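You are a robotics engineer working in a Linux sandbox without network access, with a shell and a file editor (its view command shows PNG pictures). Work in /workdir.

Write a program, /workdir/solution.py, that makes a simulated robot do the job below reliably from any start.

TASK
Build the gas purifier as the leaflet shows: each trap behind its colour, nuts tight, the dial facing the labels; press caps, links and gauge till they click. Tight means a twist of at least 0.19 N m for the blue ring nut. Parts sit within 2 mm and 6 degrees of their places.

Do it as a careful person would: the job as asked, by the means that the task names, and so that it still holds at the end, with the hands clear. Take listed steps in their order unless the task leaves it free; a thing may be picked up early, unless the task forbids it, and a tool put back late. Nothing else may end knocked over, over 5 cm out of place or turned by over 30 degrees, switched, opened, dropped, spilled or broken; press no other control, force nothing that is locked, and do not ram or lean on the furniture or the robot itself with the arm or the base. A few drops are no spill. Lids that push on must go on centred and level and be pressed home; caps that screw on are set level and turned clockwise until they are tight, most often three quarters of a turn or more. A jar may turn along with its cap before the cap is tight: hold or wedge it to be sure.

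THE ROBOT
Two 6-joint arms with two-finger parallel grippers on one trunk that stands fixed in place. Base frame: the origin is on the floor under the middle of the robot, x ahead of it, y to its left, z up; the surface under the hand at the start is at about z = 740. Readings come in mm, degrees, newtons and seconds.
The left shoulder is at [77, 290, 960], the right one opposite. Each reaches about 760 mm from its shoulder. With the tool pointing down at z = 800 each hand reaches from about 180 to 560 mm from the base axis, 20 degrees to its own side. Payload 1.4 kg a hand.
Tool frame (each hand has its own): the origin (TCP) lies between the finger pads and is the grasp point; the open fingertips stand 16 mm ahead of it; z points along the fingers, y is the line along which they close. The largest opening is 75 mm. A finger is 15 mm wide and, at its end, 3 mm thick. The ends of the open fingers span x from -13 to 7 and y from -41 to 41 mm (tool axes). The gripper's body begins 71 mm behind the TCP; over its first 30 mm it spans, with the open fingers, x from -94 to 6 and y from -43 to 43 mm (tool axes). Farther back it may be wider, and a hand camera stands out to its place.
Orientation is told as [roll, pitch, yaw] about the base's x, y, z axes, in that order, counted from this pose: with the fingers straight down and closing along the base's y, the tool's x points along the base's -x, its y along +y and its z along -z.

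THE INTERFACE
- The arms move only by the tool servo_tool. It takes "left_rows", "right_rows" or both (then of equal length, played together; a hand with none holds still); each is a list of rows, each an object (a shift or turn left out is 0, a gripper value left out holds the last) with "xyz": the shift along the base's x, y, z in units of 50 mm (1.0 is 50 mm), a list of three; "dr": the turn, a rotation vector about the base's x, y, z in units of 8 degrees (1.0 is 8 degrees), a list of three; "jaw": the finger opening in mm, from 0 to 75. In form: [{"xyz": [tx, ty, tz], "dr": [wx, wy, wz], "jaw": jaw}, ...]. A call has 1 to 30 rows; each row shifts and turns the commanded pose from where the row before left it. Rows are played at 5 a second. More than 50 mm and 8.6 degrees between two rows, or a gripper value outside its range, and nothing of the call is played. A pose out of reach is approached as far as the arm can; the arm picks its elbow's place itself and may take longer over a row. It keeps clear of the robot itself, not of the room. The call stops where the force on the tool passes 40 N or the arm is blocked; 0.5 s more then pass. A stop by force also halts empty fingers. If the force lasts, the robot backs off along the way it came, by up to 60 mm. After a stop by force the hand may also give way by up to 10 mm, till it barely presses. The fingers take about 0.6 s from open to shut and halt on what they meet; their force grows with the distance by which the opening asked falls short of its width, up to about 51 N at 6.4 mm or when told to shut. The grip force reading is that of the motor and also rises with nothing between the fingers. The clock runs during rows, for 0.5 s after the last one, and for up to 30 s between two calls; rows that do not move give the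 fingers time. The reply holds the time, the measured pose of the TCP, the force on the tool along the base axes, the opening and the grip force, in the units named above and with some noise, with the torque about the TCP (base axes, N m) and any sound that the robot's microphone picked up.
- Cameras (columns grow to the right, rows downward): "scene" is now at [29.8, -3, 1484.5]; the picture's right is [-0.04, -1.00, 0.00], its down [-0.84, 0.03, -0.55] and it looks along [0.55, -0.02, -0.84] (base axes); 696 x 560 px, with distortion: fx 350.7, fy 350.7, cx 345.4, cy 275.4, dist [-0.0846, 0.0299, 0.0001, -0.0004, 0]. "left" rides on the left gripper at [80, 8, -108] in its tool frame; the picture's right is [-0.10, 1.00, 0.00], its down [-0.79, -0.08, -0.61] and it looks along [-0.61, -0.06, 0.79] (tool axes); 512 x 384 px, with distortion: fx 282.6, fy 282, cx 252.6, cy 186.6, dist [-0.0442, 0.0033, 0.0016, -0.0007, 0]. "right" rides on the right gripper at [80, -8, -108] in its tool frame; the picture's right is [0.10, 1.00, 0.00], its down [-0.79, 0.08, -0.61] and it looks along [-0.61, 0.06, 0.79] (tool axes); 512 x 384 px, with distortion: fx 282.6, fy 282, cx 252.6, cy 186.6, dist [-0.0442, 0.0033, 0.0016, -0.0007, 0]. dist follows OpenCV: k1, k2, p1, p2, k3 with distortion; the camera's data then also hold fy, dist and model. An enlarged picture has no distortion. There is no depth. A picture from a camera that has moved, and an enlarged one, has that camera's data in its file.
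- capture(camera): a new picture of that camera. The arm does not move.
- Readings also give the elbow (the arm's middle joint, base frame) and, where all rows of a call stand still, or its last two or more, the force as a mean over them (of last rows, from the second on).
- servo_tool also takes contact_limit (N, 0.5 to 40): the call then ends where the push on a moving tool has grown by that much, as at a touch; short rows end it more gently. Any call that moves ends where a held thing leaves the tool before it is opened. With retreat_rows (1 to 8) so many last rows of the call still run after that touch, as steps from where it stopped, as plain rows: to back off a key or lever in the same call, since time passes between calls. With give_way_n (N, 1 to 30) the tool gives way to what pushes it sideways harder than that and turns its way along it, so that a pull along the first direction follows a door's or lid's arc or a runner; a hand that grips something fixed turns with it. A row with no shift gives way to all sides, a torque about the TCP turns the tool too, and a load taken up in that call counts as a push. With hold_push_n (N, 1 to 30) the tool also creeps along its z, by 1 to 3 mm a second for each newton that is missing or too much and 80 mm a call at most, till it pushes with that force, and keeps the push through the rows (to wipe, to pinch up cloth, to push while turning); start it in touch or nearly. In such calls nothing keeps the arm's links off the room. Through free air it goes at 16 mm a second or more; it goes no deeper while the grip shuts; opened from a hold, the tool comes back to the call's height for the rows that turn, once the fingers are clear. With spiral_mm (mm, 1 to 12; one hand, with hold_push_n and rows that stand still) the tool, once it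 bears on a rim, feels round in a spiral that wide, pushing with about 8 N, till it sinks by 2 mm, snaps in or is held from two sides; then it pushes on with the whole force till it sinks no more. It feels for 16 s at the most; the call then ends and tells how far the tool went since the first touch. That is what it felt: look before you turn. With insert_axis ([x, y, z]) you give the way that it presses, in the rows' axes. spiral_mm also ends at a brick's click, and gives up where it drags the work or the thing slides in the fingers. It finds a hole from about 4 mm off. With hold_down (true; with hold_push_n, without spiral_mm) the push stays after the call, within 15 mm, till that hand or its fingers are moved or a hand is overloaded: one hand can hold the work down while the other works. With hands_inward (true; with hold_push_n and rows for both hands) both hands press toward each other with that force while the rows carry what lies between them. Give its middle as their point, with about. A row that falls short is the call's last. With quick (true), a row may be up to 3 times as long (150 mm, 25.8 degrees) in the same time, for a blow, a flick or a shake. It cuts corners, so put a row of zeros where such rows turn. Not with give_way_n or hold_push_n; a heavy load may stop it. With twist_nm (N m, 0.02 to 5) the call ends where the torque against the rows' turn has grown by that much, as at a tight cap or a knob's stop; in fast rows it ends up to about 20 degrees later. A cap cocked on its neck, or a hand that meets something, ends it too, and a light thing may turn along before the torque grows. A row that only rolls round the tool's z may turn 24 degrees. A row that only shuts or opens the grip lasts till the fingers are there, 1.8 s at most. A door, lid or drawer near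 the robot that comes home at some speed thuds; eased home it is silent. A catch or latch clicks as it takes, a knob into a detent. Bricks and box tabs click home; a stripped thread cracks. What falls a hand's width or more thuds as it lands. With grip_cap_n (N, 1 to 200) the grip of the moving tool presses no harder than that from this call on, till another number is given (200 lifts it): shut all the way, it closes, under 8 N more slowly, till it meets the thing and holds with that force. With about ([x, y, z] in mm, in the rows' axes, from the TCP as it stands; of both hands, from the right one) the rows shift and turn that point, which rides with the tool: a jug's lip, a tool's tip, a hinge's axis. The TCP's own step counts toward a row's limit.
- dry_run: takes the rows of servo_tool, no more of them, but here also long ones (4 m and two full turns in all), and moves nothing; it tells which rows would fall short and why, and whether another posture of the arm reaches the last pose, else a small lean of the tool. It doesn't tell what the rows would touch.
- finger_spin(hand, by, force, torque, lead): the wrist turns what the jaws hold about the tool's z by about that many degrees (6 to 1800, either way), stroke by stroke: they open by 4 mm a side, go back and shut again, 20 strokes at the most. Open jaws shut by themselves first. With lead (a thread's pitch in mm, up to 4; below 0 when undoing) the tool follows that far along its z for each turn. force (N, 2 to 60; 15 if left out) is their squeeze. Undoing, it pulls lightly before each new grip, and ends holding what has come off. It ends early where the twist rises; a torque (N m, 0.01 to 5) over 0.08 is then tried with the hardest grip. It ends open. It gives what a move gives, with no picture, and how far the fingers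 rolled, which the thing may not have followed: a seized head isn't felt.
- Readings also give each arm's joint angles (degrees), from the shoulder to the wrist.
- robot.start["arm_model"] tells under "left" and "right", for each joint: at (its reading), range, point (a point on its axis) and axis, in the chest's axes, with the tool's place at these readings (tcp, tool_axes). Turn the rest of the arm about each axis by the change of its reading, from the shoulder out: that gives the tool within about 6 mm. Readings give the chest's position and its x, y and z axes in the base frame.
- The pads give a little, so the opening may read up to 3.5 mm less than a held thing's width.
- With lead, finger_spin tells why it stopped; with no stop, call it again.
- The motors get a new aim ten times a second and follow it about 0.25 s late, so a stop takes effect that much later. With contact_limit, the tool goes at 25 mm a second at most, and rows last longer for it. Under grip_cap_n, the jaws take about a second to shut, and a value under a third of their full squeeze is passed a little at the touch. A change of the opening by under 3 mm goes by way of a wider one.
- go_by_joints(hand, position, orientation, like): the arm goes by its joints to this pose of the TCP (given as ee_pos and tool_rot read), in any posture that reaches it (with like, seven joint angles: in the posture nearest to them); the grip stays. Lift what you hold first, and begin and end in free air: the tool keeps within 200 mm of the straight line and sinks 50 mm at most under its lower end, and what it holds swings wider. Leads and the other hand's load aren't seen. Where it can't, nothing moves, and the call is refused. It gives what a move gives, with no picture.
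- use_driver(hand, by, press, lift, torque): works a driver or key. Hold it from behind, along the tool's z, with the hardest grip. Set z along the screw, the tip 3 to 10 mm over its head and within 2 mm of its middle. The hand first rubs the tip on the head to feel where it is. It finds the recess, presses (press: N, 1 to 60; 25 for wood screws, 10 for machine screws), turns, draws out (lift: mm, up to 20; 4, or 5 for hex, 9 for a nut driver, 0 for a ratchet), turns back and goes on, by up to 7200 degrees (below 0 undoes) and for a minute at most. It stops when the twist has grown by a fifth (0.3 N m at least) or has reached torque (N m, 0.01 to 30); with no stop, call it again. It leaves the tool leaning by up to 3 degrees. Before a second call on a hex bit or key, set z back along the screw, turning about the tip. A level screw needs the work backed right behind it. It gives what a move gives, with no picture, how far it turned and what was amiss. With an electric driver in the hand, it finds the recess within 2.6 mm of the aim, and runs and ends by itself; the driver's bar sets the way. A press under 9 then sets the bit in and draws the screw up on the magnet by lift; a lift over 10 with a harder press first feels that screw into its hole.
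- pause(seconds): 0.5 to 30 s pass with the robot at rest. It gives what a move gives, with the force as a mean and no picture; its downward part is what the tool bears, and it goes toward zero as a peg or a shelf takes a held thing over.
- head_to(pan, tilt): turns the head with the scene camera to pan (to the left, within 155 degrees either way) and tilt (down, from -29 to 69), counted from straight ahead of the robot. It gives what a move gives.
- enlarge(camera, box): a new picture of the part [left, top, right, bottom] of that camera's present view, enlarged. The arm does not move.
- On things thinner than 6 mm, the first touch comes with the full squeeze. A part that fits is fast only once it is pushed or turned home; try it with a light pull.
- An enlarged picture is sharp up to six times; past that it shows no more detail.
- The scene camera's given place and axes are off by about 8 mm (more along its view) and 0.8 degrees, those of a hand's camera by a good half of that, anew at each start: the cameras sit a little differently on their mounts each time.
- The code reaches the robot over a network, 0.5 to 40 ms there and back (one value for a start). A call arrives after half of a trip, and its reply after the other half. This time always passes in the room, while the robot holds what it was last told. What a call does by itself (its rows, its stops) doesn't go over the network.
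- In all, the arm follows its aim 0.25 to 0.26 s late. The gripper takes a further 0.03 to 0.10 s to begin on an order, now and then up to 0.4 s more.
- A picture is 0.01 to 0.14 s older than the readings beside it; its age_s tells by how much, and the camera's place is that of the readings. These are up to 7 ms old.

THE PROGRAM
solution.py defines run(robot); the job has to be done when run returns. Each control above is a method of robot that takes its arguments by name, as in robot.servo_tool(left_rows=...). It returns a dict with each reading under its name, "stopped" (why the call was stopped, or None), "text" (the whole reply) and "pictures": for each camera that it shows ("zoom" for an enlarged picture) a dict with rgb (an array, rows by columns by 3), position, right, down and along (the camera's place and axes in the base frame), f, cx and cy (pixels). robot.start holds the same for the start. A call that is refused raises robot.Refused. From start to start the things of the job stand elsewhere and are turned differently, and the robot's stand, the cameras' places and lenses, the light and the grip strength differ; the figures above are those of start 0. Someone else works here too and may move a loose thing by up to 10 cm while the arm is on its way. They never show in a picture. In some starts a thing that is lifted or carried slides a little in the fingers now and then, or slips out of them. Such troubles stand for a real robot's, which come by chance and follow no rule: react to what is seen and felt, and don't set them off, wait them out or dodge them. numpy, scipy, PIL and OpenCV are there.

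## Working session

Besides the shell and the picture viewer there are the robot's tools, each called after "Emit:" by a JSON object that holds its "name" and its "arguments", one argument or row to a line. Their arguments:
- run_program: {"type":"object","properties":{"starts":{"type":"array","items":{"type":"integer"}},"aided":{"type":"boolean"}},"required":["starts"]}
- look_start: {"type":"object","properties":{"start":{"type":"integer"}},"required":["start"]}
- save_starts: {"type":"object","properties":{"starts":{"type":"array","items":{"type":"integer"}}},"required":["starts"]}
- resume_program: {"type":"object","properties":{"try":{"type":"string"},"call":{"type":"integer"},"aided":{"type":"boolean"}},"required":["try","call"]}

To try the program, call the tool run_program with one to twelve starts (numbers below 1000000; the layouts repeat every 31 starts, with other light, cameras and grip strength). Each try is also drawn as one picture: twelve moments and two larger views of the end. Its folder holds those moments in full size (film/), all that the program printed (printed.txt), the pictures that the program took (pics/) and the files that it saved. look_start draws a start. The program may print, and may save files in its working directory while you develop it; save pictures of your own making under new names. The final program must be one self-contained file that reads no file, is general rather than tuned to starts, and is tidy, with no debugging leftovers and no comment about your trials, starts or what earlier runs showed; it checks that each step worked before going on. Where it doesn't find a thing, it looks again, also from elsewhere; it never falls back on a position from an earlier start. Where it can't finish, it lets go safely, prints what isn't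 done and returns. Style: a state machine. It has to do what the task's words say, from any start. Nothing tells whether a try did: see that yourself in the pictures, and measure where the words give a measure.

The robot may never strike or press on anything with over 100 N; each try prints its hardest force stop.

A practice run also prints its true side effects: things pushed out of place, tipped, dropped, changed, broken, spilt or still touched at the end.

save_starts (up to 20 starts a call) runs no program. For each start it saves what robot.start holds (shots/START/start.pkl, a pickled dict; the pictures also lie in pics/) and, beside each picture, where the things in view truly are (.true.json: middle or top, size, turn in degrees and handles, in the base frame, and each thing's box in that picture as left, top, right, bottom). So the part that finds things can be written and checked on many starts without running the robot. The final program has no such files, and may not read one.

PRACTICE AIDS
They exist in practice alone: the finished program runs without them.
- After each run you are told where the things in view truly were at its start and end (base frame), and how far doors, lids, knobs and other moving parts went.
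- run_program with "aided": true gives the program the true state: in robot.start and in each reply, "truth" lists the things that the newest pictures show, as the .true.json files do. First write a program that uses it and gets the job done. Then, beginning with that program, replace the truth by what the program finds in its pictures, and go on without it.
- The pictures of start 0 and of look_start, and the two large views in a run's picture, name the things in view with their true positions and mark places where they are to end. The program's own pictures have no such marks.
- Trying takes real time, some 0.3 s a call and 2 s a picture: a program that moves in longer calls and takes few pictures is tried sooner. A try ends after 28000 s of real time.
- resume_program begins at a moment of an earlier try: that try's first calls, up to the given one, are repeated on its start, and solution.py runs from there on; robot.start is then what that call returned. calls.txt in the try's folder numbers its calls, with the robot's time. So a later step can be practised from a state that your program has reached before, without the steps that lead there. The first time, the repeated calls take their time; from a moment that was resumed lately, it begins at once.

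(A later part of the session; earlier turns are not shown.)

```bash
cd /workdir && cat src/50_things.py; cat dev/hook.py; cat mk R S V
```

```text
# ---------------------------------------------------------------- the things of the job

SOCKETS = [(x, 26.0) for x in (-84.0, 0.0, 84.0)]
PORTS = [(x, -30.0) for x in (-108.0, -59.0, -25.0, 25.0, 59.0)]
KNOB = (108.0, -30.0)
HOLDERS = [(87.6, y) for y in (83.2, 49.2, 9.3, -24.7, -80.2)]
POSTS = [(-71.5, y) for y in (-76.0, 0.0, 76.0)]
DIAL, HAND_EYE = 41.8 * EZ, np.array([80.0, 0, -108])
PLATE_TOP, RIM, BOARD_TOP, SEAL_POST = 20.0, 35.0, 8.0, 15.0


def drum(radius, z0, z1, at=np.eye(4)):
    """A solid to keep clear of: its pose, the half sides of its core, its rounding and its half height."""
    return at @ shift(0, 0, (z0 + z1) / 2), 0.0, 0.0, radius, (z1 - z0) / 2


def slab(half_x, half_y, z0, z1, at=np.eye(4)):
    return at @ shift(0, 0, (z0 + z1) / 2), half_x, half_y, 0.0, (z1 - z0) / 2


def pinch(point, pad, pitch, closing=np.eye(4)):
    """The tool's pose on a thing: the pad's point lies on its point, and the hand leans about the closing line."""
    return shift(point) @ closing @ leaning_hand(0, pitch) @ shift(-np.asarray(pad, float))


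class Kind:
    """A kind of thing: how it looks and may rest, the room it takes, and its grasps (pose, width, cost)."""

    def __init__(self, name, colour, shape, solids, grasps=(), symmetry=36, rests=()):
        self.name, self.colour, self.shape, self.solids = name, colour, shape, solids
        self.grasps, self.widths, self.costs = (np.array([grasp[i] for grasp in grasps]) for i in range(3))
        self.turns = np.array([spin(EZ, 2 * np.pi * i / symmetry) for i in range(symmetry)])
        self.round = symmetry > 2
        self.rests = [np.eye(4)] + [spin(axis, angle * DEG) for axis, angle in rests]
        rolls = [spin(EZ, angle * DEG) for angle in range(360)] if self.round else self.turns
        self.ups = np.array([(rest @ roll)[2, :3] for rest in self.rests for roll in rolls])
        skin = np.vstack([shape.outline(1e4 * axis)[0] for axis in np.eye(3)])
        self.corners = skin[ConvexHull(skin, qhull_options="QJ").vertices]
        self.middle = self.corners[:, 2].max() / 2 * EZ
        self.radius = norm(self.corners - self.middle, axis=1).max()
        self.girth = norm(self.corners[:, :2], axis=1).max()
        self.core = np.outer((0.4, 1, 1.6), self.middle)

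    def postures(self, step):
        """The ways it may rest on a level floor, turned in steps of about so many mm at its ends."""
        found = []
        for rest in self.rests:
            span = 2 * np.pi / (len(self.turns) if abs(rest[2, 2]) > 0.99 else 1)
            count = 1 if span < 1 else int(span * self.radius / step) + 1
            found += [spin(EZ, span * i / count) @ rest for i in range(count)]
        return found

    def tilts(self):
        """Turns about its middle by up to 26 degrees, in steps of a few mm at its ends."""
        step = (4.3 if self.round else 5.2) / self.radius
        ticks = step * np.arange(-6, 7)
        vectors = np.stack(np.meshgrid(ticks, ticks, [0.0] if self.round else ticks), -1).reshape(-1, 3)
        return [about(self.middle, turn(vector)) for vector in vectors if norm(vector) < 26 * DEG]


class Thing:
    def __init__(self, kind, T, merit=0.0):
        self.kind, self.pose, self.merit, self.examined = kind, T, merit, False

    @property
    def upright(self):
        return self.pose[2, 2] > np.cos(3 * DEG)

    @property
    def righting(self):
        """The turn that would bring it to its nearest rest on a level floor."""
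        return swing(self.pose[:3, :3] @ self.kind.ups[(self.kind.ups @ self.pose[2, :3]).argmax()], EZ)

    @property
    def lean(self):
        return norm(turn_of(self.righting))

    @property
    def likelihood(self):
        """Things mostly stand upright, less often lie, and seldom lean far."""
        return (1.0 if self.pose[2, 2] > 0.9 else 0.87) - 0.06 * (self.lean > 3 * DEG) - 0.3 * self.lean ** 2

    @property
    def reversed(self):
        """Its pose when it is turned end for end, or back to front."""
        return self.pose @ about(self.kind.middle, turn(np.pi * (EY if self.kind.round else EZ)))

    @property
    def body(self):
        return self.kind.shape, self.pose

    @property
    def solids(self):
        return [(self.pose @ at, *size) for at, *size in self.kind.solids]

    @property
    def middle(self):
        return carry(self.pose, self.kind.middle)

    @property
    def corners(self):
        return carry(self.pose, self.kind.corners)


PITCHES = np.radians([-135, -112, -90, -70, -58, -48, -38, -28, -15,
                      0, 8, 16, 24, 31, 38, 44, 48.5, 54, 62, 72, 90, 110, 132])


def rim_grasps(width, middle, rise, depths):
    """Grasps across a flat round thing, nearer to the face that the hand comes from; a flat hand reaches deeper."""
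    return [(pinch((middle + rise * np.sign(np.cos(pitch).round(3))) * EZ,
                   (1 + 3 * np.sin(2 * pitch), 0, np.interp(abs(np.sin(pitch)), (0.68, 0.8), depths)), pitch), width, 0.0)
            for pitch in PITCHES]


def tube_grasps(width):
    places = [(45 + 28 * np.cos(pitch), pitch, 0.0) for pitch in PITCHES] + [(79, pitch * DEG, 1.0) for pitch in (62, 70, 74)]
    return [(pinch(z * EZ, (-1, 0, 3 + 5 * abs(np.sin(pitch))), pitch), width, cost) for z, pitch, cost in places]


def tip_grasps(width, lowest):
    """Grasps with the very ends of the fingers, which come down to a height on the thing."""
    grasps = []
    for pitch in PITCHES[np.abs(PITCHES) < 55 * DEG]:
        T = pinch((0, 0, 0), (1 + 3.5 * np.sin(pitch), 0, 13), pitch)
        grasps.append((shift(0, 0, lowest - carry(T, [(7, 0, TIP), (-4, 0, TIP)])[:, 2].min()) @ T, width, 0.5 * (pitch < 0)))
    return grasps


def plate_kind():
    shape = Shape()
    shape.loop(rectangle(0, 0, 133.5, 66.6, PLATE_TOP), 8)
    shape.hull(block((-133.5, -66.6, 0), (133.5, 66.6, PLATE_TOP)))
    for x, y in SOCKETS:
        shape.turned([(21.65, RIM), (18.85, RIM), (21.65, PLATE_TOP), (18.8, 27.8), (3.4, 37.8)],
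                     [(21.65, PLATE_TOP, RIM), (4, 28, 37)],
                     [(21.55, 18.9, 27, RIM), (21.55, 0, PLATE_TOP, 27.8), (4, 0, 27.8, 37)], shift(x, y, 0))
        shape.loop(rectangle(x, -56, 32, 6.9, PLATE_TOP), 4)
    for x, y in PORTS:
        shape.turned([(7.1, 32), (4.4, 32), (7.1, PLATE_TOP)], [(7.1, PLATE_TOP, 32)], [(7.1, 0, PLATE_TOP, 32)],
                     shift(x, y, 0))
    shape.turned([(13, 44.4)], [], [(13.5, 0, 32, 43.9), (9, 0, PLATE_TOP, 32)], shift(*KNOB, 0))
    shape.paint("red", [(8, 44.4)], shift(*KNOB, 0))
    for corner in rectangle(0, 0, 124.9, 58, 0):
        shape.ring(3, PLATE_TOP, shift(corner))
    solids = [slab(135, 68, 0, PLATE_TOP), slab(151, 9, 0, 19, shift(0, -30, 0)), drum(17, 20, 49, shift(*KNOB, 0))]
    solids += [drum(7, 20, 32, shift(*port, 0)) for port in PORTS] + [drum(21.6, 20, RIM, shift(*at, 0)) for at in SOCKETS]
    return Kind("plate", "red", shape, solids, symmetry=1)


def board_kind(posts, holders):
    shape = Shape().paint("light", [(60, BOARD_TOP), (105, BOARD_TOP)])
    for corners in rectangle(0, 0, 124.3, 114.3, BOARD_TOP), rectangle(0, 0, 124.3, 114.3, 0):
        shape.loop(corners, 7)
    shape.loop(rectangle(-116.6, 0, 5.8, 45, BOARD_TOP), 4)
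    shape.hull(block((-124.3, -114.3, 0), (124.3, 114.3, BOARD_TOP)))
    for x, y in holders:
        shape.turned([(7, 20), (3.5, 20), (7, BOARD_TOP)], [(7, BOARD_TOP, 20)], [(7, 0, BOARD_TOP, 20)], shift(x, y, 0))
    return Kind("board", "light", shape, [slab(125, 115, 0, BOARD_TOP)]
                + [drum(10, BOARD_TOP, SEAL_POST, shift(x, y, 0)) for x, y in posts]
                + [drum(7, BOARD_TOP, 20, shift(x, y, 0)) for x, y in holders], symmetry=1)


def add_fitting(shape, at, across, top):
    """A pin below a hexagon."""
    shape.turned([(2.7, 0)], [(3, 1, 10)], [(3, 0, 0.8, 10), (2.7, 0, 0, 1)], at)
    a = np.radians(np.arange(30, 390, 60))
    low, high = (carry(at, np.c_[across * np.cos(a), across * np.sin(a), z + 0 * a]) for z in (10, top))
    shape.loop(low, 2)
    shape.loop(high, 2)
    shape.hull(np.vstack([low, high]))
    for p, q in zip(low, high):
        shape.line(p, q, 1.7)


def link_kind():
    shape = Shape()
    a = np.radians(np.arange(0, 91, 15))
    for side in (-1, 1):
        add_fitting(shape, shift(17 * side, 0, 0), 6.45, 20.8)
        way = np.vstack([(17, 0, 20.8), np.c_[8 + 9 * np.cos(a), 0 * a, 28 + 9 * np.sin(a)], (0, 0, 37)]) * (side, 1, 1)
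        for p, q in zip(way, way[1:]):
            shape.flank(p, q, 3.07, 1.2)
            shape.tube(p, q, 2.95)
            shape.paint("copper", [(2.9, 0)], pose(swing(EZ, q - p), (p + q) / 2))
    grasps = [(pinch((x, 0, z), (1 - 2.5 * np.sin(2 * pitch), 0, 12.5), pitch, spin(EZ, np.pi / 2)), width, cost)
              for x, z, width, cost in ((0, 18, 45, 0.3), (0, 29, 40, 2), (-17, 18, 11, 3), (17, 18, 11, 3))
              for pitch in PITCHES if cost < 1 or abs(pitch) > 40 * DEG]
    grasps += [(pinch((0, 0, 37), (0.5, 0, 11), pitch, spin(EX, lean)), 6, 0.3 * pitch ** 2)
               for pitch in np.radians([-30, -15, 0, 15, 30, 45, 54, 60]) for lean in np.radians(range(-30, 31, 10))]
    return Kind("link", "copper", shape, [slab(22.6, 6.4, 0, 21), slab(20, 3, 21, 40)], grasps, 2, [(EX, 95)])


def gauge_kind():
    shape = Shape()
    add_fitting(shape, np.eye(4), 7.45, 23)
    case, needle = shift(DIAL) @ spin(EX, np.pi / 2), shift(DIAL - 12.2 * EY) @ spin(EY, 46 * DEG)
    shape.turned([(18.4, -10.9), (19.8, -9.4), (20.05, 8.1), (20, 11.9), (17.65, 12)], [(19.8, -9.4, 8)],
                 [(18.4, 0, -10.9, 8), (19.75, 0, -9.3, 11.9)], case)
    for side in (-0.4, 0.4):
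        shape.line(*carry(needle, [(side, 0, 1), (side, 0, -14)]), 1.2)
    shape.paint("black", [(12, -10.9), (19.8, -4)], case).paint("pale", [(9, 12), (13, 12)], case)
    shape.paint("copper", [(7, 14)])
    ways = [(np.eye(4), 23, 6, 0)]
    ways += [(spin(EY, lean * DEG) @ spin(EZ, np.pi / 2), 40, 0, 0.2 + abs(lean) / 25) for lean in range(-30, 31, 15)]
    grasps = []
    for (closing, width, rise, cost), half, pitch in product(ways, (0, np.pi), PITCHES):
        T = pinch(DIAL + rise * np.cos(pitch) * EZ, (0, 0, 9), pitch, spin(EZ, half) @ closing)
        blind = shape.hides(shape.points[shape.points[:, 2] < 1], carry(T, HAND_EYE)).all()
        grasps.append((T, width, cost + blind * (0.4 if rise else 1.2)))
    return Kind("gauge", "black", shape, [drum(7.4, 0, 24), drum(20, -11, 12, case)], grasps, 1,
                [(EX, -90), (EY, 65), (EY, -65), (EX, 90)])


def trap_kind(colour):
    shape = Shape().turned([(4.3, 0), (18, 0), (18, 3), (15, 3), (14.75, 7.3), (14.95, 82.1), (14.95, 87.9), (13, 90)],
                           [(14.7, 8, 82), (14.95, 82, 88)],
                           [(18, 0, 0, 3), (14.7, 0, 0, 88), (14.95, 0, 82.1, 87.9), (13, 0, 80, 90)])
    shape.paint(colour, [(14.7, z) for z in (20, 35, 50, 65)]).paint("pale", [(8, 90), (17, 3)])
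    return Kind(f"{colour} trap", colour, shape, [drum(18, 0, 3), drum(15, 0, 90)], tube_grasps(30),
                rests=[(EY, 92), (EY, 180)])


def sleeve_kind():
    shape = Shape(clear=True).turned([(20.35, 0.1), (20.35, 2.4), (17.4, 89.8), (15.55, 89.8), (15.55, 0)], [], [])
    shape.paint("clear", [(9, z) for z in (6, 25, 45, 65, 84)]).flank(4 * EZ, 90 * EZ, 17.66, 1.1)
    return Kind("sleeve", "clear", shape, [drum(20.5, 0, 3), drum(18, 0, 90)], tube_grasps(36),
                rests=[(EY, 92), (EY, 180)])


def seal_kind():
    shape = Shape().turned([(18, 4.2), (18, 0.8), (5.3, 5), (4.5, 4.2), (4.5, 0.8)], [(18, 0.8, 4.2)],
                           [(18, 4.5, 0.8, 4.2), (17.2, 5.3, 0, 5)])
    return Kind("seal", "red", shape.paint("red", [(9, 5), (14, 5)]), [drum(18, 0, 5)], tip_grasps(36, 2.8),
                rests=[(EY, 90)])


def nut_kind():
    shape = Shape().turned([(28.2, 0.5), (28.2, 16.4), (27.05, 18), (18.5, 18), (18.5, 14), (22.5, 0)], [(28.25, 1, 16)],
                           [(28.1, 22.5, 0, 16.4), (27, 18.5, 14, 18)])
    return Kind("nut", "blue", shape.paint("blue", [(23, 18), (25.5, 0), (28.1, 9)]), [drum(28.3, 0, 18)],
                rim_grasps(56, 9, 3, (11, 8)), rests=[(EY, 90), (EY, 180)])


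def cap_kind():
    shape = Shape().turned([(21.4, 0.2), (21.4, 11.4), (20, 13), (18.2, 0)], [(21.33, 1, 11)],
                           [(21.4, 18.2, 0, 11.4), (20, 0, 9, 13)])
    return Kind("cap", "black", shape.paint("black", [(8, 13), (16, 13), (21.4, 6), (8, 9)]), [drum(21.5, 0, 13)],
                rim_grasps(43, 6.5, 1.5, (12, 12)), rests=[(EY, 90), (EY, 180)])


PLATE, SEAL, SLEEVE, NUT, CAP = plate_kind(), seal_kind(), sleeve_kind(), nut_kind(), cap_kind()
LINK, GAUGE = link_kind(), gauge_kind()
TRAPS = [trap_kind(colour) for colour in ("orange", "green", "black")]
BOARDS = board_kind(POSTS, []), board_kind([], HOLDERS)
SOCKET = Kind("socket", "grey", Shape().turned([(21.6, 20), (21.6, RIM)], [], []), [drum(21.6, 20, RIM)],
              tip_grasps(43, 24))


# ======== development hooks (not part of the final program)
import pickle,time,traceback,resource,sys,os
np.set_printoptions(precision=1,suppress=True,linewidth=200)
_f=open('log.txt','w');_N=dict(calls=0,pic=0,state='',fit=None,sight=None)
def log(*a): print(*[f'{x:.2f}' if isinstance(x,(float,np.floating)) else x for x in a],file=_f,flush=True)
def sd(d): return f'{d[:3]}{d[3:]/DEG}'
def pitch_of(T): return int(round(np.arccos(np.clip(-T[2,2],-1,1))/DEG))
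def tilt_of(T): return int(round(np.arccos(np.clip(T[2,2],-1,1))/DEG))
def shot(v,pts,tag,k=1.5):
    im=cv2.resize(v.rgb,None,fx=k,fy=k,interpolation=cv2.INTER_CUBIC)
    for u,w in np.clip((v.project(pts)+.5)*k-.5,-99,9999): cv2.circle(im,(int(u*16),int(w*16)),9,(255,255,0),-1,cv2.LINE_AA,4)
    _N['pic']+=1;os.makedirs('v',exist_ok=True);cv2.imwrite(f'v/{_N["pic"]:03d}_{_N["state"]}_{tag}.jpg',im[...,::-1],[1,85]);return f'#{_N["pic"]}'
def patch(cls):
    def deco(fn):
        old=getattr(cls,fn.__name__);setattr(cls,fn.__name__,lambda *a,**k:fn(old,*a,**k))
    return deco
@patch(Link)
def call(old,s,name,**k):
    _N['calls']+=1;r=old(s,name,**k)
    for l in r['text'].splitlines():
        if l.startswith('heard'): log('  !',l)
    if r['stopped']: log('  ! STOP',r['stopped'])
    for a in('left','right'):
        F=norm(r.get(a+'_ft_force',[0]))
        if F>16 and name=='servo_tool' and a+'_rows' in k and _N['state'] not in('press','slide'): log('  ! force',a,r[a+'_ft_force'])
    return r
_seek=seek
def keep(v,b,T,who):
    t=b.move.thing;os.makedirs('d',exist_ok=True);pickle.dump(dict(png=cv2.imencode('.png',v.rgb)[1],f=v.f,centre=v.centre,pose=v.pose,kind=t.kind.name,T=T,tool=b.move.arm.tool,gap=b.move.arm.gap,who=who),open(f'd/{_N["pic"]+1:03d}.pkl','wb'))
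def seek(sightings,pivot,prior,count=3):
    f=_seek(sightings,pivot,prior,count);who=sys._getframe(1).f_code.co_name;v,P,_=sightings[0];P=carry(f.motion,P)
    if who in('follow_plate','support'): return f
    if who=='locate': who=sys._getframe(2).f_code.co_name
    if who=='see_load': _N['sight'].append((f,v));return f
    if who=='absorb' and sys._getframe(3).f_code.co_name=='find_goal' and f.score>.4: _N['fit']+=f' fix{f.score:.2f}/{f.count}';return f
    if who in('approach','check'): keep(v,_N['b'],f.motion@_N['b'].move.thing.pose,who)
    log('  ',f'{shot(v,P,who)} {who} {f.score:.2f}/{f.count} {sd(screw_of(f.motion,pivot))}')
    return f
@patch(Builder)
def see_load(old,b,first=False):
    _N['sight']=[];g=b.grip;r=old(b,first);f,v=max(_N['sight'],key=lambda s:s[0].score*s[0].count)
    if first: keep(v,b,b.load.pose,'see_load')
    _N['fit']=f'{shot(v,visible_edges(v,[b.load.body])[0],"load")} {f.score:.2f}/{f.count}'
    if first: log('   see_load',_N['fit'],sd(screw_of(b.grip@inverse(g),9*EZ)),true_of(b,b.load.pose,b.load.kind))
    return r
@patch(Scene)
def find_flange(old,s,v,t):
    T=t.pose;old(s,v,t)
    if T is not t.pose: log('   FLIPPED',shot(v,visible_edges(v,[t.body])[0],'flip'))
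def true_of(b,T,kind):
    c=carry(T,kind.middle);tr=b.link.readings.get('truth',[]);ts=[t for t in tr if all(w in t['name'] for w in kind.name.split()) and ('cap' in t['name'])==(kind is CAP)];p=[t for t in tr if 'plate' in t['name']]
    if not ts or not p: return ''
    M=b.scene.plate.pose@inverse(pose(turn(EZ*p[0]['yaw']*DEG),p[0]['centre'][:2]+[740]));t=min(ts,key=lambda t:norm(carry(M,t['centre'])-c));return f'true{carry(M,t["centre"])-c}{t["tilt"]}'
@patch(Builder)
def miss(old,b):
    d=old(b);log('   miss',sd(d),_N['fit'],'F',b.move.arm.reading('ft_force'),true_of(b,b.load.pose,b.load.kind));return d
@patch(Arm)
def play(old,a,*x,**k):
    old(a,*x,**k);b=_N.get('b')
    if VERBOSE and _N['state']=='grasp': m=b.move;log('    g',sd(screw_of(inverse(m.tool)@a.tool,np.zeros(3))),a.gap,a.reading('ft_force'),true_of(b,a.tool@inverse(m.thing.kind.grasps[m.grasp]),m.thing.kind))
@patch(Builder)
def press(old,b):
    r=old(b)
    if 'truth' in b.link.readings: d=b.miss();a=b.move.arm;log('   HOME',b.load.kind.name,a.side,b.move.grasp,d[:3]@(a.tool@a.mount)[:3,:3])
    return r
@patch(Builder)
def note(old,b,state,e): log('SETBACK',state.name,str(e)[:75]+f' gap{b.move.arm.gap if b.move else 0}' if isinstance(e,Setback) else 'CRASH '+traceback.format_exc()[-700:]);return old(b,state,e)
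@patch(Scene)
def update(old,s,screens):
    was=list(s.loose);P=s.plate.pose;old(s,screens);d=screw_of(s.plate.pose@inverse(P),s.plate.middle)
    ch=[f'-{t.kind.name}({t.merit:.2f})' for t in was if t not in s.loose]+[f'+{t.kind.name}{t.middle.round()}/{tilt_of(t.pose)}({t.merit:.2f})' for t in s.loose if t not in was]
    log('   plate',s.plate.merit,sd(d) if norm(d[:3])>1 or abs(d[5])>.01 else '',*ch,'MISSING'*bool(s.missing()),*[k.name for k in s.missing()],shot(s.view,visible_edges(s.view,s.landmarks())[0],'head',1))
@patch(Scene)
def reconsider(old,s,v,t):
    a=f'{t.middle}/{tilt_of(t.pose)}({t.merit:.2f})';old(s,v,t);log('   reconsider',a,f'{t.middle}/{tilt_of(t.pose)}({t.merit:.2f})',shot(v,visible_edges(v,[t.body])[0],'recon'))
def _ids(link): return {**{k:v for k,v in globals().items() if isinstance(v,(type,Kind))},**{f'T{i}':k for i,k in enumerate([*TRAPS,*BOARDS])},'link':link}
def save(b):
    ids={id(v):k for k,v in _ids(b.link).items()};v,b.scene.view=b.scene.view,None;os.makedirs('s',exist_ok=True)
    for k in('tensor','field','colours'): b.scene.head.__dict__.pop(k,0)
    class P(pickle.Pickler):
        def persistent_id(s,o): return ids.get(id(o))
    with open(f's/{_N["calls"]}.pkl','wb') as f: P(f).dump((b,_N['state']))
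    b.scene.view=v
def restore(path,link):
    ids=_ids(link)
    class U(pickle.Unpickler):
        def persistent_load(s,k): return ids[k]
    return U(open(path,'rb')).load()
def _wrap(name):
    old=getattr(Builder,name)
    def new(b):
        _N['state']=name;_N['b']=b;log(name.upper(),f'c{_N["calls"]} t{b.link.readings["time"]:.0f}')
        if name in('look','carry'): save(b)
        if name=='choose' and STOP(b): return State.END
        r=old(b);m=b.move
        if name=='choose' and r in(State.APPROACH,State.CARRY,State.TIGHTEN): log('MOVE',m.thing.kind.name,m.arm.side,f'cost{m.cost:.1f} g{m.grasp}',m.thing.middle.round(),f'p{pitch_of(m.tool)}>{pitch_of(m.goal@m.thing.kind.grasps[m.grasp])}','seat' if m.job else 'table',m.goal[:3,3].round(),f'stroke{m.stroke/DEG:.0f}'*bool(m.stroke))
        if name=='grasp': log('   gap',m.arm.gap)
        if name=='tighten': log('   turned',m.job.turned/DEG,true_of(b,m.thing.pose,NUT))
        if name=='calibrate': log('  ',*[a.offsets/DEG for a in b.arms])
        return r
    setattr(Builder,name,new)
for _s in State:
    if _s is not State.END: _wrap(_s.name.lower())
STOP=lambda b:False
RESUME=None;VERBOSE=0
def run(robot):
    cv2.setNumThreads(1)
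    try:
        if RESUME:
            robot.start['pictures']={c:robot.capture(camera=c)['pictures'][c] for c in('left','right','scene')}
            b,st=restore(RESUME,Link(robot));_N['calls']=int(RESUME.split('/')[-1][:-4])+3;b.run(State[st.upper()])
        else: Builder(robot).run()
    except Exception: log('CRASH',traceback.format_exc()[-900:])
    log('END cpu',time.process_time(),'MB',resource.getrusage(0).ru_maxrss//1024)
#!/bin/sh
# mk [extra python line]: dev build; "mk final": clean build
cd /workdir; if [ "$1" = final ]; then cat src/[0-9]*.py > solution.py; else (cat src/[0-9]*.py dev/hook.py; echo "$1") > solution.py; fi; python3 -m py_compile solution.py
#!/bin/sh
# R run from to [maxmiss]: compact log between calls
/workdir/L $1 | awk -v a=$2 -v b=$3 -v mm=${4:-6} '/^[A-Z_]* c[0-9]/{c=substr($2,2)+0;n=0} /^ miss/{if(++n>mm)next} c>=a&&c<b&&!/^(LOOK|CHOOSE|RECOVER|RELEASE|APPROACH|CHECK|GRASP|CARRY)|follow_plate|absorb 0.[4-9]|plate 0.[0-9]* #/' | sed 's/ fix0[^ ]*//;s/\. / /g;s/\.\]/]/g;s/ t[0-9]*$//' | cut -c1-${W:-150}
#!/bin/sh
# S run: one summary per start
for d in /workdir/runs/$1_*; do s=${d##*/}; echo "== $s $(( ${s##*start} % 31 )) $(grep -v '^ *$' $d/printed.txt | tail -1 | cut -c1-200) moves $(grep -c ^MOVE $d/log.txt) dabs $(awk '/^INSERT/{f=1;n=-1;next} /^[A-Z]/{if(f)printf "%d ",n;f=0} /miss/{n++}' $d/log.txt)"; /workdir/L $s | awk '/^MOVE/{m=$2" "$3} /^[A-Z]* c[0-9]/{c=$2} /SETBACK|CRASH|Error|! force|heard/&&!/snap/{print " ",c,m,":",$0}' | cut -c1-150 | sed 's/SETBACK //;s/stopped in row//' | head -${2:-12}; done
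#!/usr/bin/env python3
# V runsuffix cols width [x0,y0,x1,y1 fractions] n n n ... -> /tmp/a.jpg
import sys,glob,cv2,numpy as np
d=sorted(glob.glob('/workdir/runs/*'+sys.argv[1]))[-1];cols,W=int(sys.argv[2]),int(sys.argv[3]);box=(0,0,1,1);ims=[]
for a in sys.argv[4:]:
    if ',' in a: box=list(map(float,a.split(',')));continue
    im=cv2.imread(glob.glob(f'{d}/v/{int(a):03d}_*')[0]);h,w=im.shape[:2];im=im[int(box[1]*h):int(box[3]*h),int(box[0]*w):int(box[2]*w)]
    im=cv2.resize(im,(W,int(W*im.shape[0]/im.shape[1])),interpolation=cv2.INTER_AREA if W<im.shape[1] else cv2.INTER_CUBIC);cv2.putText(im,a,(2,14),0,.5,(0,0,255),2);ims.append(im)
rows=[]
for i in range(0,len(ims),cols):
    r=ims[i:i+cols];H=max(x.shape[0] for x in r);r=np.hstack([np.pad(x,((0,H-x.shape[0]),(0,0),(0,0))) for x in r]);rows.append(np.pad(r,((0,0),(0,W*cols-r.shape[1]),(0,0))))
cv2.imwrite('/tmp/a.jpg',np.vstack(rows),[1,90])
```

```bash
cd /workdir && cat L; W=130 ./R 039_start99 1130 1400 2 | tail -50
```

```text
#!/bin/sh
cat $(ls -d /workdir/runs/*$1 | tail -1)/log.txt | sed "s/  */ /g;s/\[ /[/g;s/ \]/]/g;s/array//g;s/'true', //g;s/np.float64//g;s/ ,/,/g"
 miss [-0.5 -0.1 -0][0.3 0.4 0.2] #132 0.79/110 F [0.4 -0.6 4.3] true[0.4 0.2 0.5]0
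 HOME cap left 10 [0.2 -0.3 -0.3]
 #134 check 0.81/144 [-0.1 -0 0][0.1 0.5 0]
 plate 0.67 -link(0.20) +link[616 14 760]/0(0.24) #135
MOVE cap right cost3.5 g9 [438 -353 747] p0>0 table [300 60 740] 
 #137 approach 0.82/143 [-0.2 0.2 0.7][0 -0 0]
 gap 41.70
 see_load #138 0.85/109 [0.4 0.2 0.3][0 0.2 0] true[3 1 -0.3]0
SET_DOWN c1181
 miss [-0.7 0.5 7.1][-0.1 -0.2 0.5] #139 0.79/110 F [0.2 0.6 1.3] true[-0.8 1.4 -0.6]1
 miss [0.8 -0 0.1][-0 -0.4 0] #140 0.84/110 F [-0.8 0.1 2.8] true[-0.3 0.9 0.4]1
 plate 0.67 -link(0.19) +link[616 14 760]/0(0.25) #141
MOVE cap left cost2.0 g11 [301 60 747] p16>16 seat [529 100 859] 
 #143 approach 0.81/145 [0.2 0 0.1][-0.1 -0.1 0]
 gap 41.70
 see_load #144 0.74/98 [0.3 0.1 0.4][0.1 0.1 0] true[-2.8 -4.1 -0]1
INSERT c1214
 miss [-0.6 3.1 9.6][0.4 0.7 0] #145 0.77/97 F [1.8 -1.3 -0.2] true[-0.4 -0.1 -0.1]0
 ! heard: snap
 #147 check 0.77/144 [-0 0.5 0.3][-0.2 0.5 0]
MOVE cap right cost3.9 g13 [635 -211 747] p31>31 seat [528 16 859] 
 #150 approach 0.85/130 [-0.7 0.1 0.7][-0.1 0.3 -0]
 gap 41.40
 see_load #151 0.90/100 [0.1 0.2 0.2][0.1 0.3 0] true[-1.3 -0.3 -2.4]1
INSERT c1248
 miss [-0.5 0.9 15.5][0 -0.1 0.2] #152 0.85/100 F [0.5 0.4 -0.1] true[-1.5 0.2 1]1
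 ! heard: snap
 #154 check 0.85/129 [0.2 0.1 -0.1][0.1 0.5 0]
MOVE link left cost8.3 g66 [617 14 760] p36>36 seat [473 142 762] 
 reconsider [616.6 13.6 760]/0(0.20) [616.1 13.5 760]/0(0.26) #157
 #158 approach 0.69/93 [0.5 -0.1 -1.2][-0.1 -0 -0.4]
 gap 5.10
 see_load #159 0.65/82 [-3.2 -0.3 -0.6][-4.8 1.1 -2.4] 
INSERT c1284
 miss [-1.7 2.4 11.9][0.2 1 0.2] #160 0.51/77 F [0.5 0.5 0.9] 
 miss [-0.3 -0.4 9.5][0.6 1.2 0.2] #161 0.60/69 F [-0.9 3.7 6.3] 
PRESS c1302
 ! heard: snap
 miss [0.1 0.2 0.9][0 0.2 0.2] #166 0.59/73 F [-0.9 2.1 7.4] 
 HOME link left 66 [-0.5 0.4 -0.6]
SETBACK RELEASE a pose is out of reach gap18.1
 #168 check 0.65/171 [0 0.3 0.1][-0.2 0.2 1.8]
SETBACK CHOOSE no hand can get at the link gap31.1
SETBACK CHOOSE no hand can get at the link gap31.1
SETBACK CHOOSE no hand can get at the link gap31.1
SETBACK CHOOSE no hand can get at the link gap31.1
SETBACK CHOOSE no hand can get at the link gap31.1
SETBACK CHOOSE no hand can get at the link gap31.1
SETBACK CHOOSE no hand can get at the link gap31.1
END cpu 66.51 MB 213
```

```bash
cd /workdir && W=130 ./R 039_start111 1690 1830 3 | tail -50
```

```text
MOVE link right cost2.8 g80 [395 -259 760] p20>20 seat [508 -58 762] 
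 #229 approach 0.71/173 [1.1 -0.5 -1.8][-0.2 -0.3 -0.1]
 gap 5.20
 see_load #230 0.64/93 [1 0.1 -1.7][3.2 -1.2 -0.4] 
INSERT c1715
 miss [-2.3 2.3 13][-0.4 0.2 -0.3] #231 0.64/94 F [0.5 -0.6 0.7] 
 miss [1.4 -2.7 9.9][-0.2 0.5 -0.2] #232 0.70/87 F [-1.4 0.1 7.1] 
 ! heard: snap
 #234 check 0.70/150 [-0.1 0.1 0.9][-0.1 0 0.1]
MOVE link right cost16.2 g20 [410 -415 748] p17>5 table [434 -14 748] 
 reconsider [409.6 -415.2 748.4]/105(0.32) [409.6 -415.2 748.3]/105(0.32) #237
 #238 approach 0.63/243 [0.1 -0.3 1.1][-2.2 1.2 -0.2]
 gap 44.30
 see_load #239 0.64/214 [-0.8 -0.2 -1.5][-4.6 2 0.5] 
SET_DOWN c1754
 miss [-2.2 0.4 6.8][0.1 0.2 -0.1] #240 0.64/214 F [-0.5 0.1 0.2] 
 miss [1.3 -1 1.2][-0 -0.2 -0.2] #241 0.62/214 F [-0.2 1 3.4] 
MOVE link left cost11.2 g28 [421 -1 746] p47>48 table [400 240 740] 
 reconsider [421.4 -1.1 746.4]/95(0.37) [421.5 -0.7 746.3]/95(0.40) #244
 #245 approach 0.43/210 [-1.5 1 0.8][-0.3 -0.2 -0.4]
 gap 38.20
 see_load #246 0.78/119 [-0.6 -0.3 1.7][-0.9 -5.3 -0.9] 
SET_DOWN c1788
 miss [-0.9 -2.3 9.2][-0.5 0.3 0.5] #247 0.74/140 F [-1.5 1.5 2] 
 miss [0.3 0.8 10.4][0.3 0.7 0.2] #248 0.74/140 F [-3.7 2.1 4.8] 
SETBACK SET_DOWN the link does not get to its place gap38.2
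MOVE link left cost7.9 g28 [401 241 770] p47>48 table [400 320 740] 
 see_load #250 0.71/141 [0 -0 -0.1][-0.1 0.1 -0] 
SET_DOWN c1809
 miss [0.2 2.5 6.7][-0.1 -0.1 0.2] #251 0.71/140 F [-0.4 0.2 1.3] 
 miss [0.6 -2.3 5.7][-0.2 0.7 0.3] #252 0.70/139 F [-1.9 0.2 3] 
 miss [-0.1 0.1 5.2][0 0.7 0.4] #253 0.70/139 F [-1.6 -1.3 3.9] 
SETBACK SET_DOWN the link does not get down to the table gap38.2
```

```bash
cd /workdir && W=130 ./R 039_start111 1830 2300 8 | tail -60; ./V 039_start111 3 420 246 248 253 249
```

```text
MOVE link left cost8.0 g28 [402 320 767] p47>48 table [400 -0 740] 
 see_load #260 0.73/139 [-0.1 0.1 0.1][0.1 -0.1 0.1] 
SET_DOWN c1848
 miss [-0.9 -0.8 6.3][-0.2 0.3 0.1] #261 0.72/139 F [-0.6 2.2 -0.3] 
 miss [0.9 0.2 6][-0.3 0.2 0.4] #262 0.72/139 F [-1.8 2.7 1.8] 
 miss [1.5 -0.8 5.7][-0.4 0.2 0.3] #263 0.72/139 F [-1.3 3.3 2.7] 
 miss [-0 1.3 6.8][0 -0.2 0.3] #264 0.72/139 F [-3 4.3 5.5] 
 miss [0.9 -0.2 7.5][0.4 -0.2 -0.2] #265 0.72/139 F [-1.9 2.9 5] 
 miss [0.8 -0.3 6.9][-0 -0.6 0.2] #266 0.72/139 F [-2 3 6.4] 
 miss [0.5 0.1 6.9][0 -0.4 -0] #267 0.72/139 F [-2.3 3.2 5.2] 
 miss [0.2 -0.1 6.9][0.1 -0.4 0] #268 0.71/139 F [-2.2 3.2 4.9] 
SETBACK SET_DOWN the link does not get down to the table gap38.2
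MOVE link left cost8.0 g28 [400 -0 767] p47>48 table [400 80 740] 
 see_load #270 0.73/139 [0 0 -0.1][-0 0 -0] 
SET_DOWN c1887
 miss [-0.5 -0.2 6][-0.2 0.4 0.2] #271 0.72/139 F [-0.9 1.3 1.2] 
 miss [0.2 0.2 6.1][-0.1 0.3 0] #272 0.72/138 F [-1.4 2.7 3.4] 
 miss [0.9 -0.2 6.4][-0.1 0.1 0.1] #273 0.72/138 F [-2 3.3 4.1] 
 miss [0.7 -0.3 6.9][-0 -0.3 0.2] #274 0.72/138 F [-0.9 2.2 3.5] 
 miss [-0.5 -0.1 7][0.3 -0.1 -0.1] #275 0.71/138 F [-2.2 2.8 5.5] 
 miss [-0.3 0.3 7.7][0.6 -0.3 -0.3] #276 0.71/138 F [-2.9 3.1 6.9] 
 miss [1.7 -1.9 7.1][0.2 -0.8 -0.4] #277 0.71/138 F [-2.9 2.9 7.5] 
 miss [0.7 -0.9 8.1][0.5 -1 -0.4] #278 0.72/138 F [-2.9 2.6 7.9] 
SETBACK SET_DOWN the link does not get down to the table gap38.2
MOVE link left cost8.0 g28 [400 79 768] p47>48 table [400 400 740] 
 see_load #280 0.75/138 [-0.2 -0.1 0.3][-0.1 -0 -0] 
SET_DOWN c1926
 miss [-1.4 -1.4 5.6][-0.4 0 0.2] #281 0.71/138 F [-1 0.6 1.1] 
 miss [-0.5 0.3 6.5][-0 0.3 0.3] #282 0.72/137 F [-2.2 0.3 4] 
 miss [0.8 0.6 8.2][0.4 0.2 -0.1] #283 0.74/137 F [-3.9 -0.7 5.6] 
 miss [0.7 -0.4 7.2][0.2 0.1 -0.1] #284 0.74/137 F [-3.8 1.3 5.8] 
 miss [0.1 -0.3 7.2][0.7 0.2 -0.2] #285 0.73/137 F [-3.9 0.3 6.3] 
 miss [-0.3 0.6 6.6][0.4 0 -0.2] #286 0.73/137 F [-3.4 -0.2 7.1] 
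 miss [-0.7 1.2 7.9][1 0.3 -0.2] #287 0.74/137 F [-3.9 -1 8.5] 
 miss [0.9 0.4 8.2][1.1 0.7 -0.1] #288 0.73/137 F [-4.6 0.4 9.6] 
SETBACK SET_DOWN the link does not get down to the table gap38.2
MOVE link left cost8.1 g28 [401 400 768] p47>48 table [400 160 740] 
 see_load #290 0.74/137 [0.1 -0.1 -0.3][-0.2 0.1 -0.1] 
SET_DOWN c1965
 miss [0.5 1 6.1][-0.1 0.4 0.4] #291 0.70/137 F [-1.1 -0.2 0.2] 
 miss [-0 -0.7 5.3][0.1 0.6 0.4] #292 0.71/136 F [-1.8 0.7 3.2] 
 miss [0.2 0.2 5.5][-0.1 1 0.7] #293 0.71/137 F [-1.9 1.8 5.3] 
 miss [0.5 0.1 5.3][0.2 1 0.5] #294 0.71/136 F [-2.5 1.6 6.8] 
 miss [-0.2 -0.4 5.7][-0.1 1 0.4] #295 0.72/136 F [-3.8 2.3 9.5] 
 miss [-2 0.1 5.8][-0.2 1.4 0.5] #296 0.72/136 F [-4.3 1.9 8.5] 
 miss [-1 -0.8 5.8][-0.3 1.3 0.4] #297 0.72/136 F [-5.2 2.6 11.6] 
 miss [-0.3 0.8 6.9][-0.7 1.4 0.5] #298 0.71/136 F [-5.7 3.6 11.8] 
SETBACK SET_DOWN the link does not get down to the table gap38.2
MOVE link left cost18.4 g28 [400 161 767] p47>47 table [434 -74 748] 
 see_load #300 0.72/136 [0.3 0.2 -0.7][0 -0.1 -0] 
SET_DOWN c2004
 miss [-3.2 1.8 2.2][0.9 0.8 -0.2] #301 0.67/135 F [-0.2 -0.4 0.4] 
 miss [0.2 -0.4 0.3][0.5 0.4 0.1] #302 0.68/135 F [1.4 -0.2 0.7] 
MOVE link right cost12.0 g28 [421 -61 746] p47>48 table [400 -80 740] 
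 reconsider [420.5 -61.3 746.4]/95(0.32) [420.6 -61.3 746.7]/95(0.40) #305
 #306 approach 0.45/210 [0.2 -0.2 0.1][-0.1 -0.1 -0.6]
 ! STOP stopped in row 2 (right hand): the held thing left the tool; the commanded pose is now the measured one
SETBACK GRASP stopped in row 2 (right hand): the held thing left the tool; the commanded gap38.4
END cpu 101.77 MB 205
```

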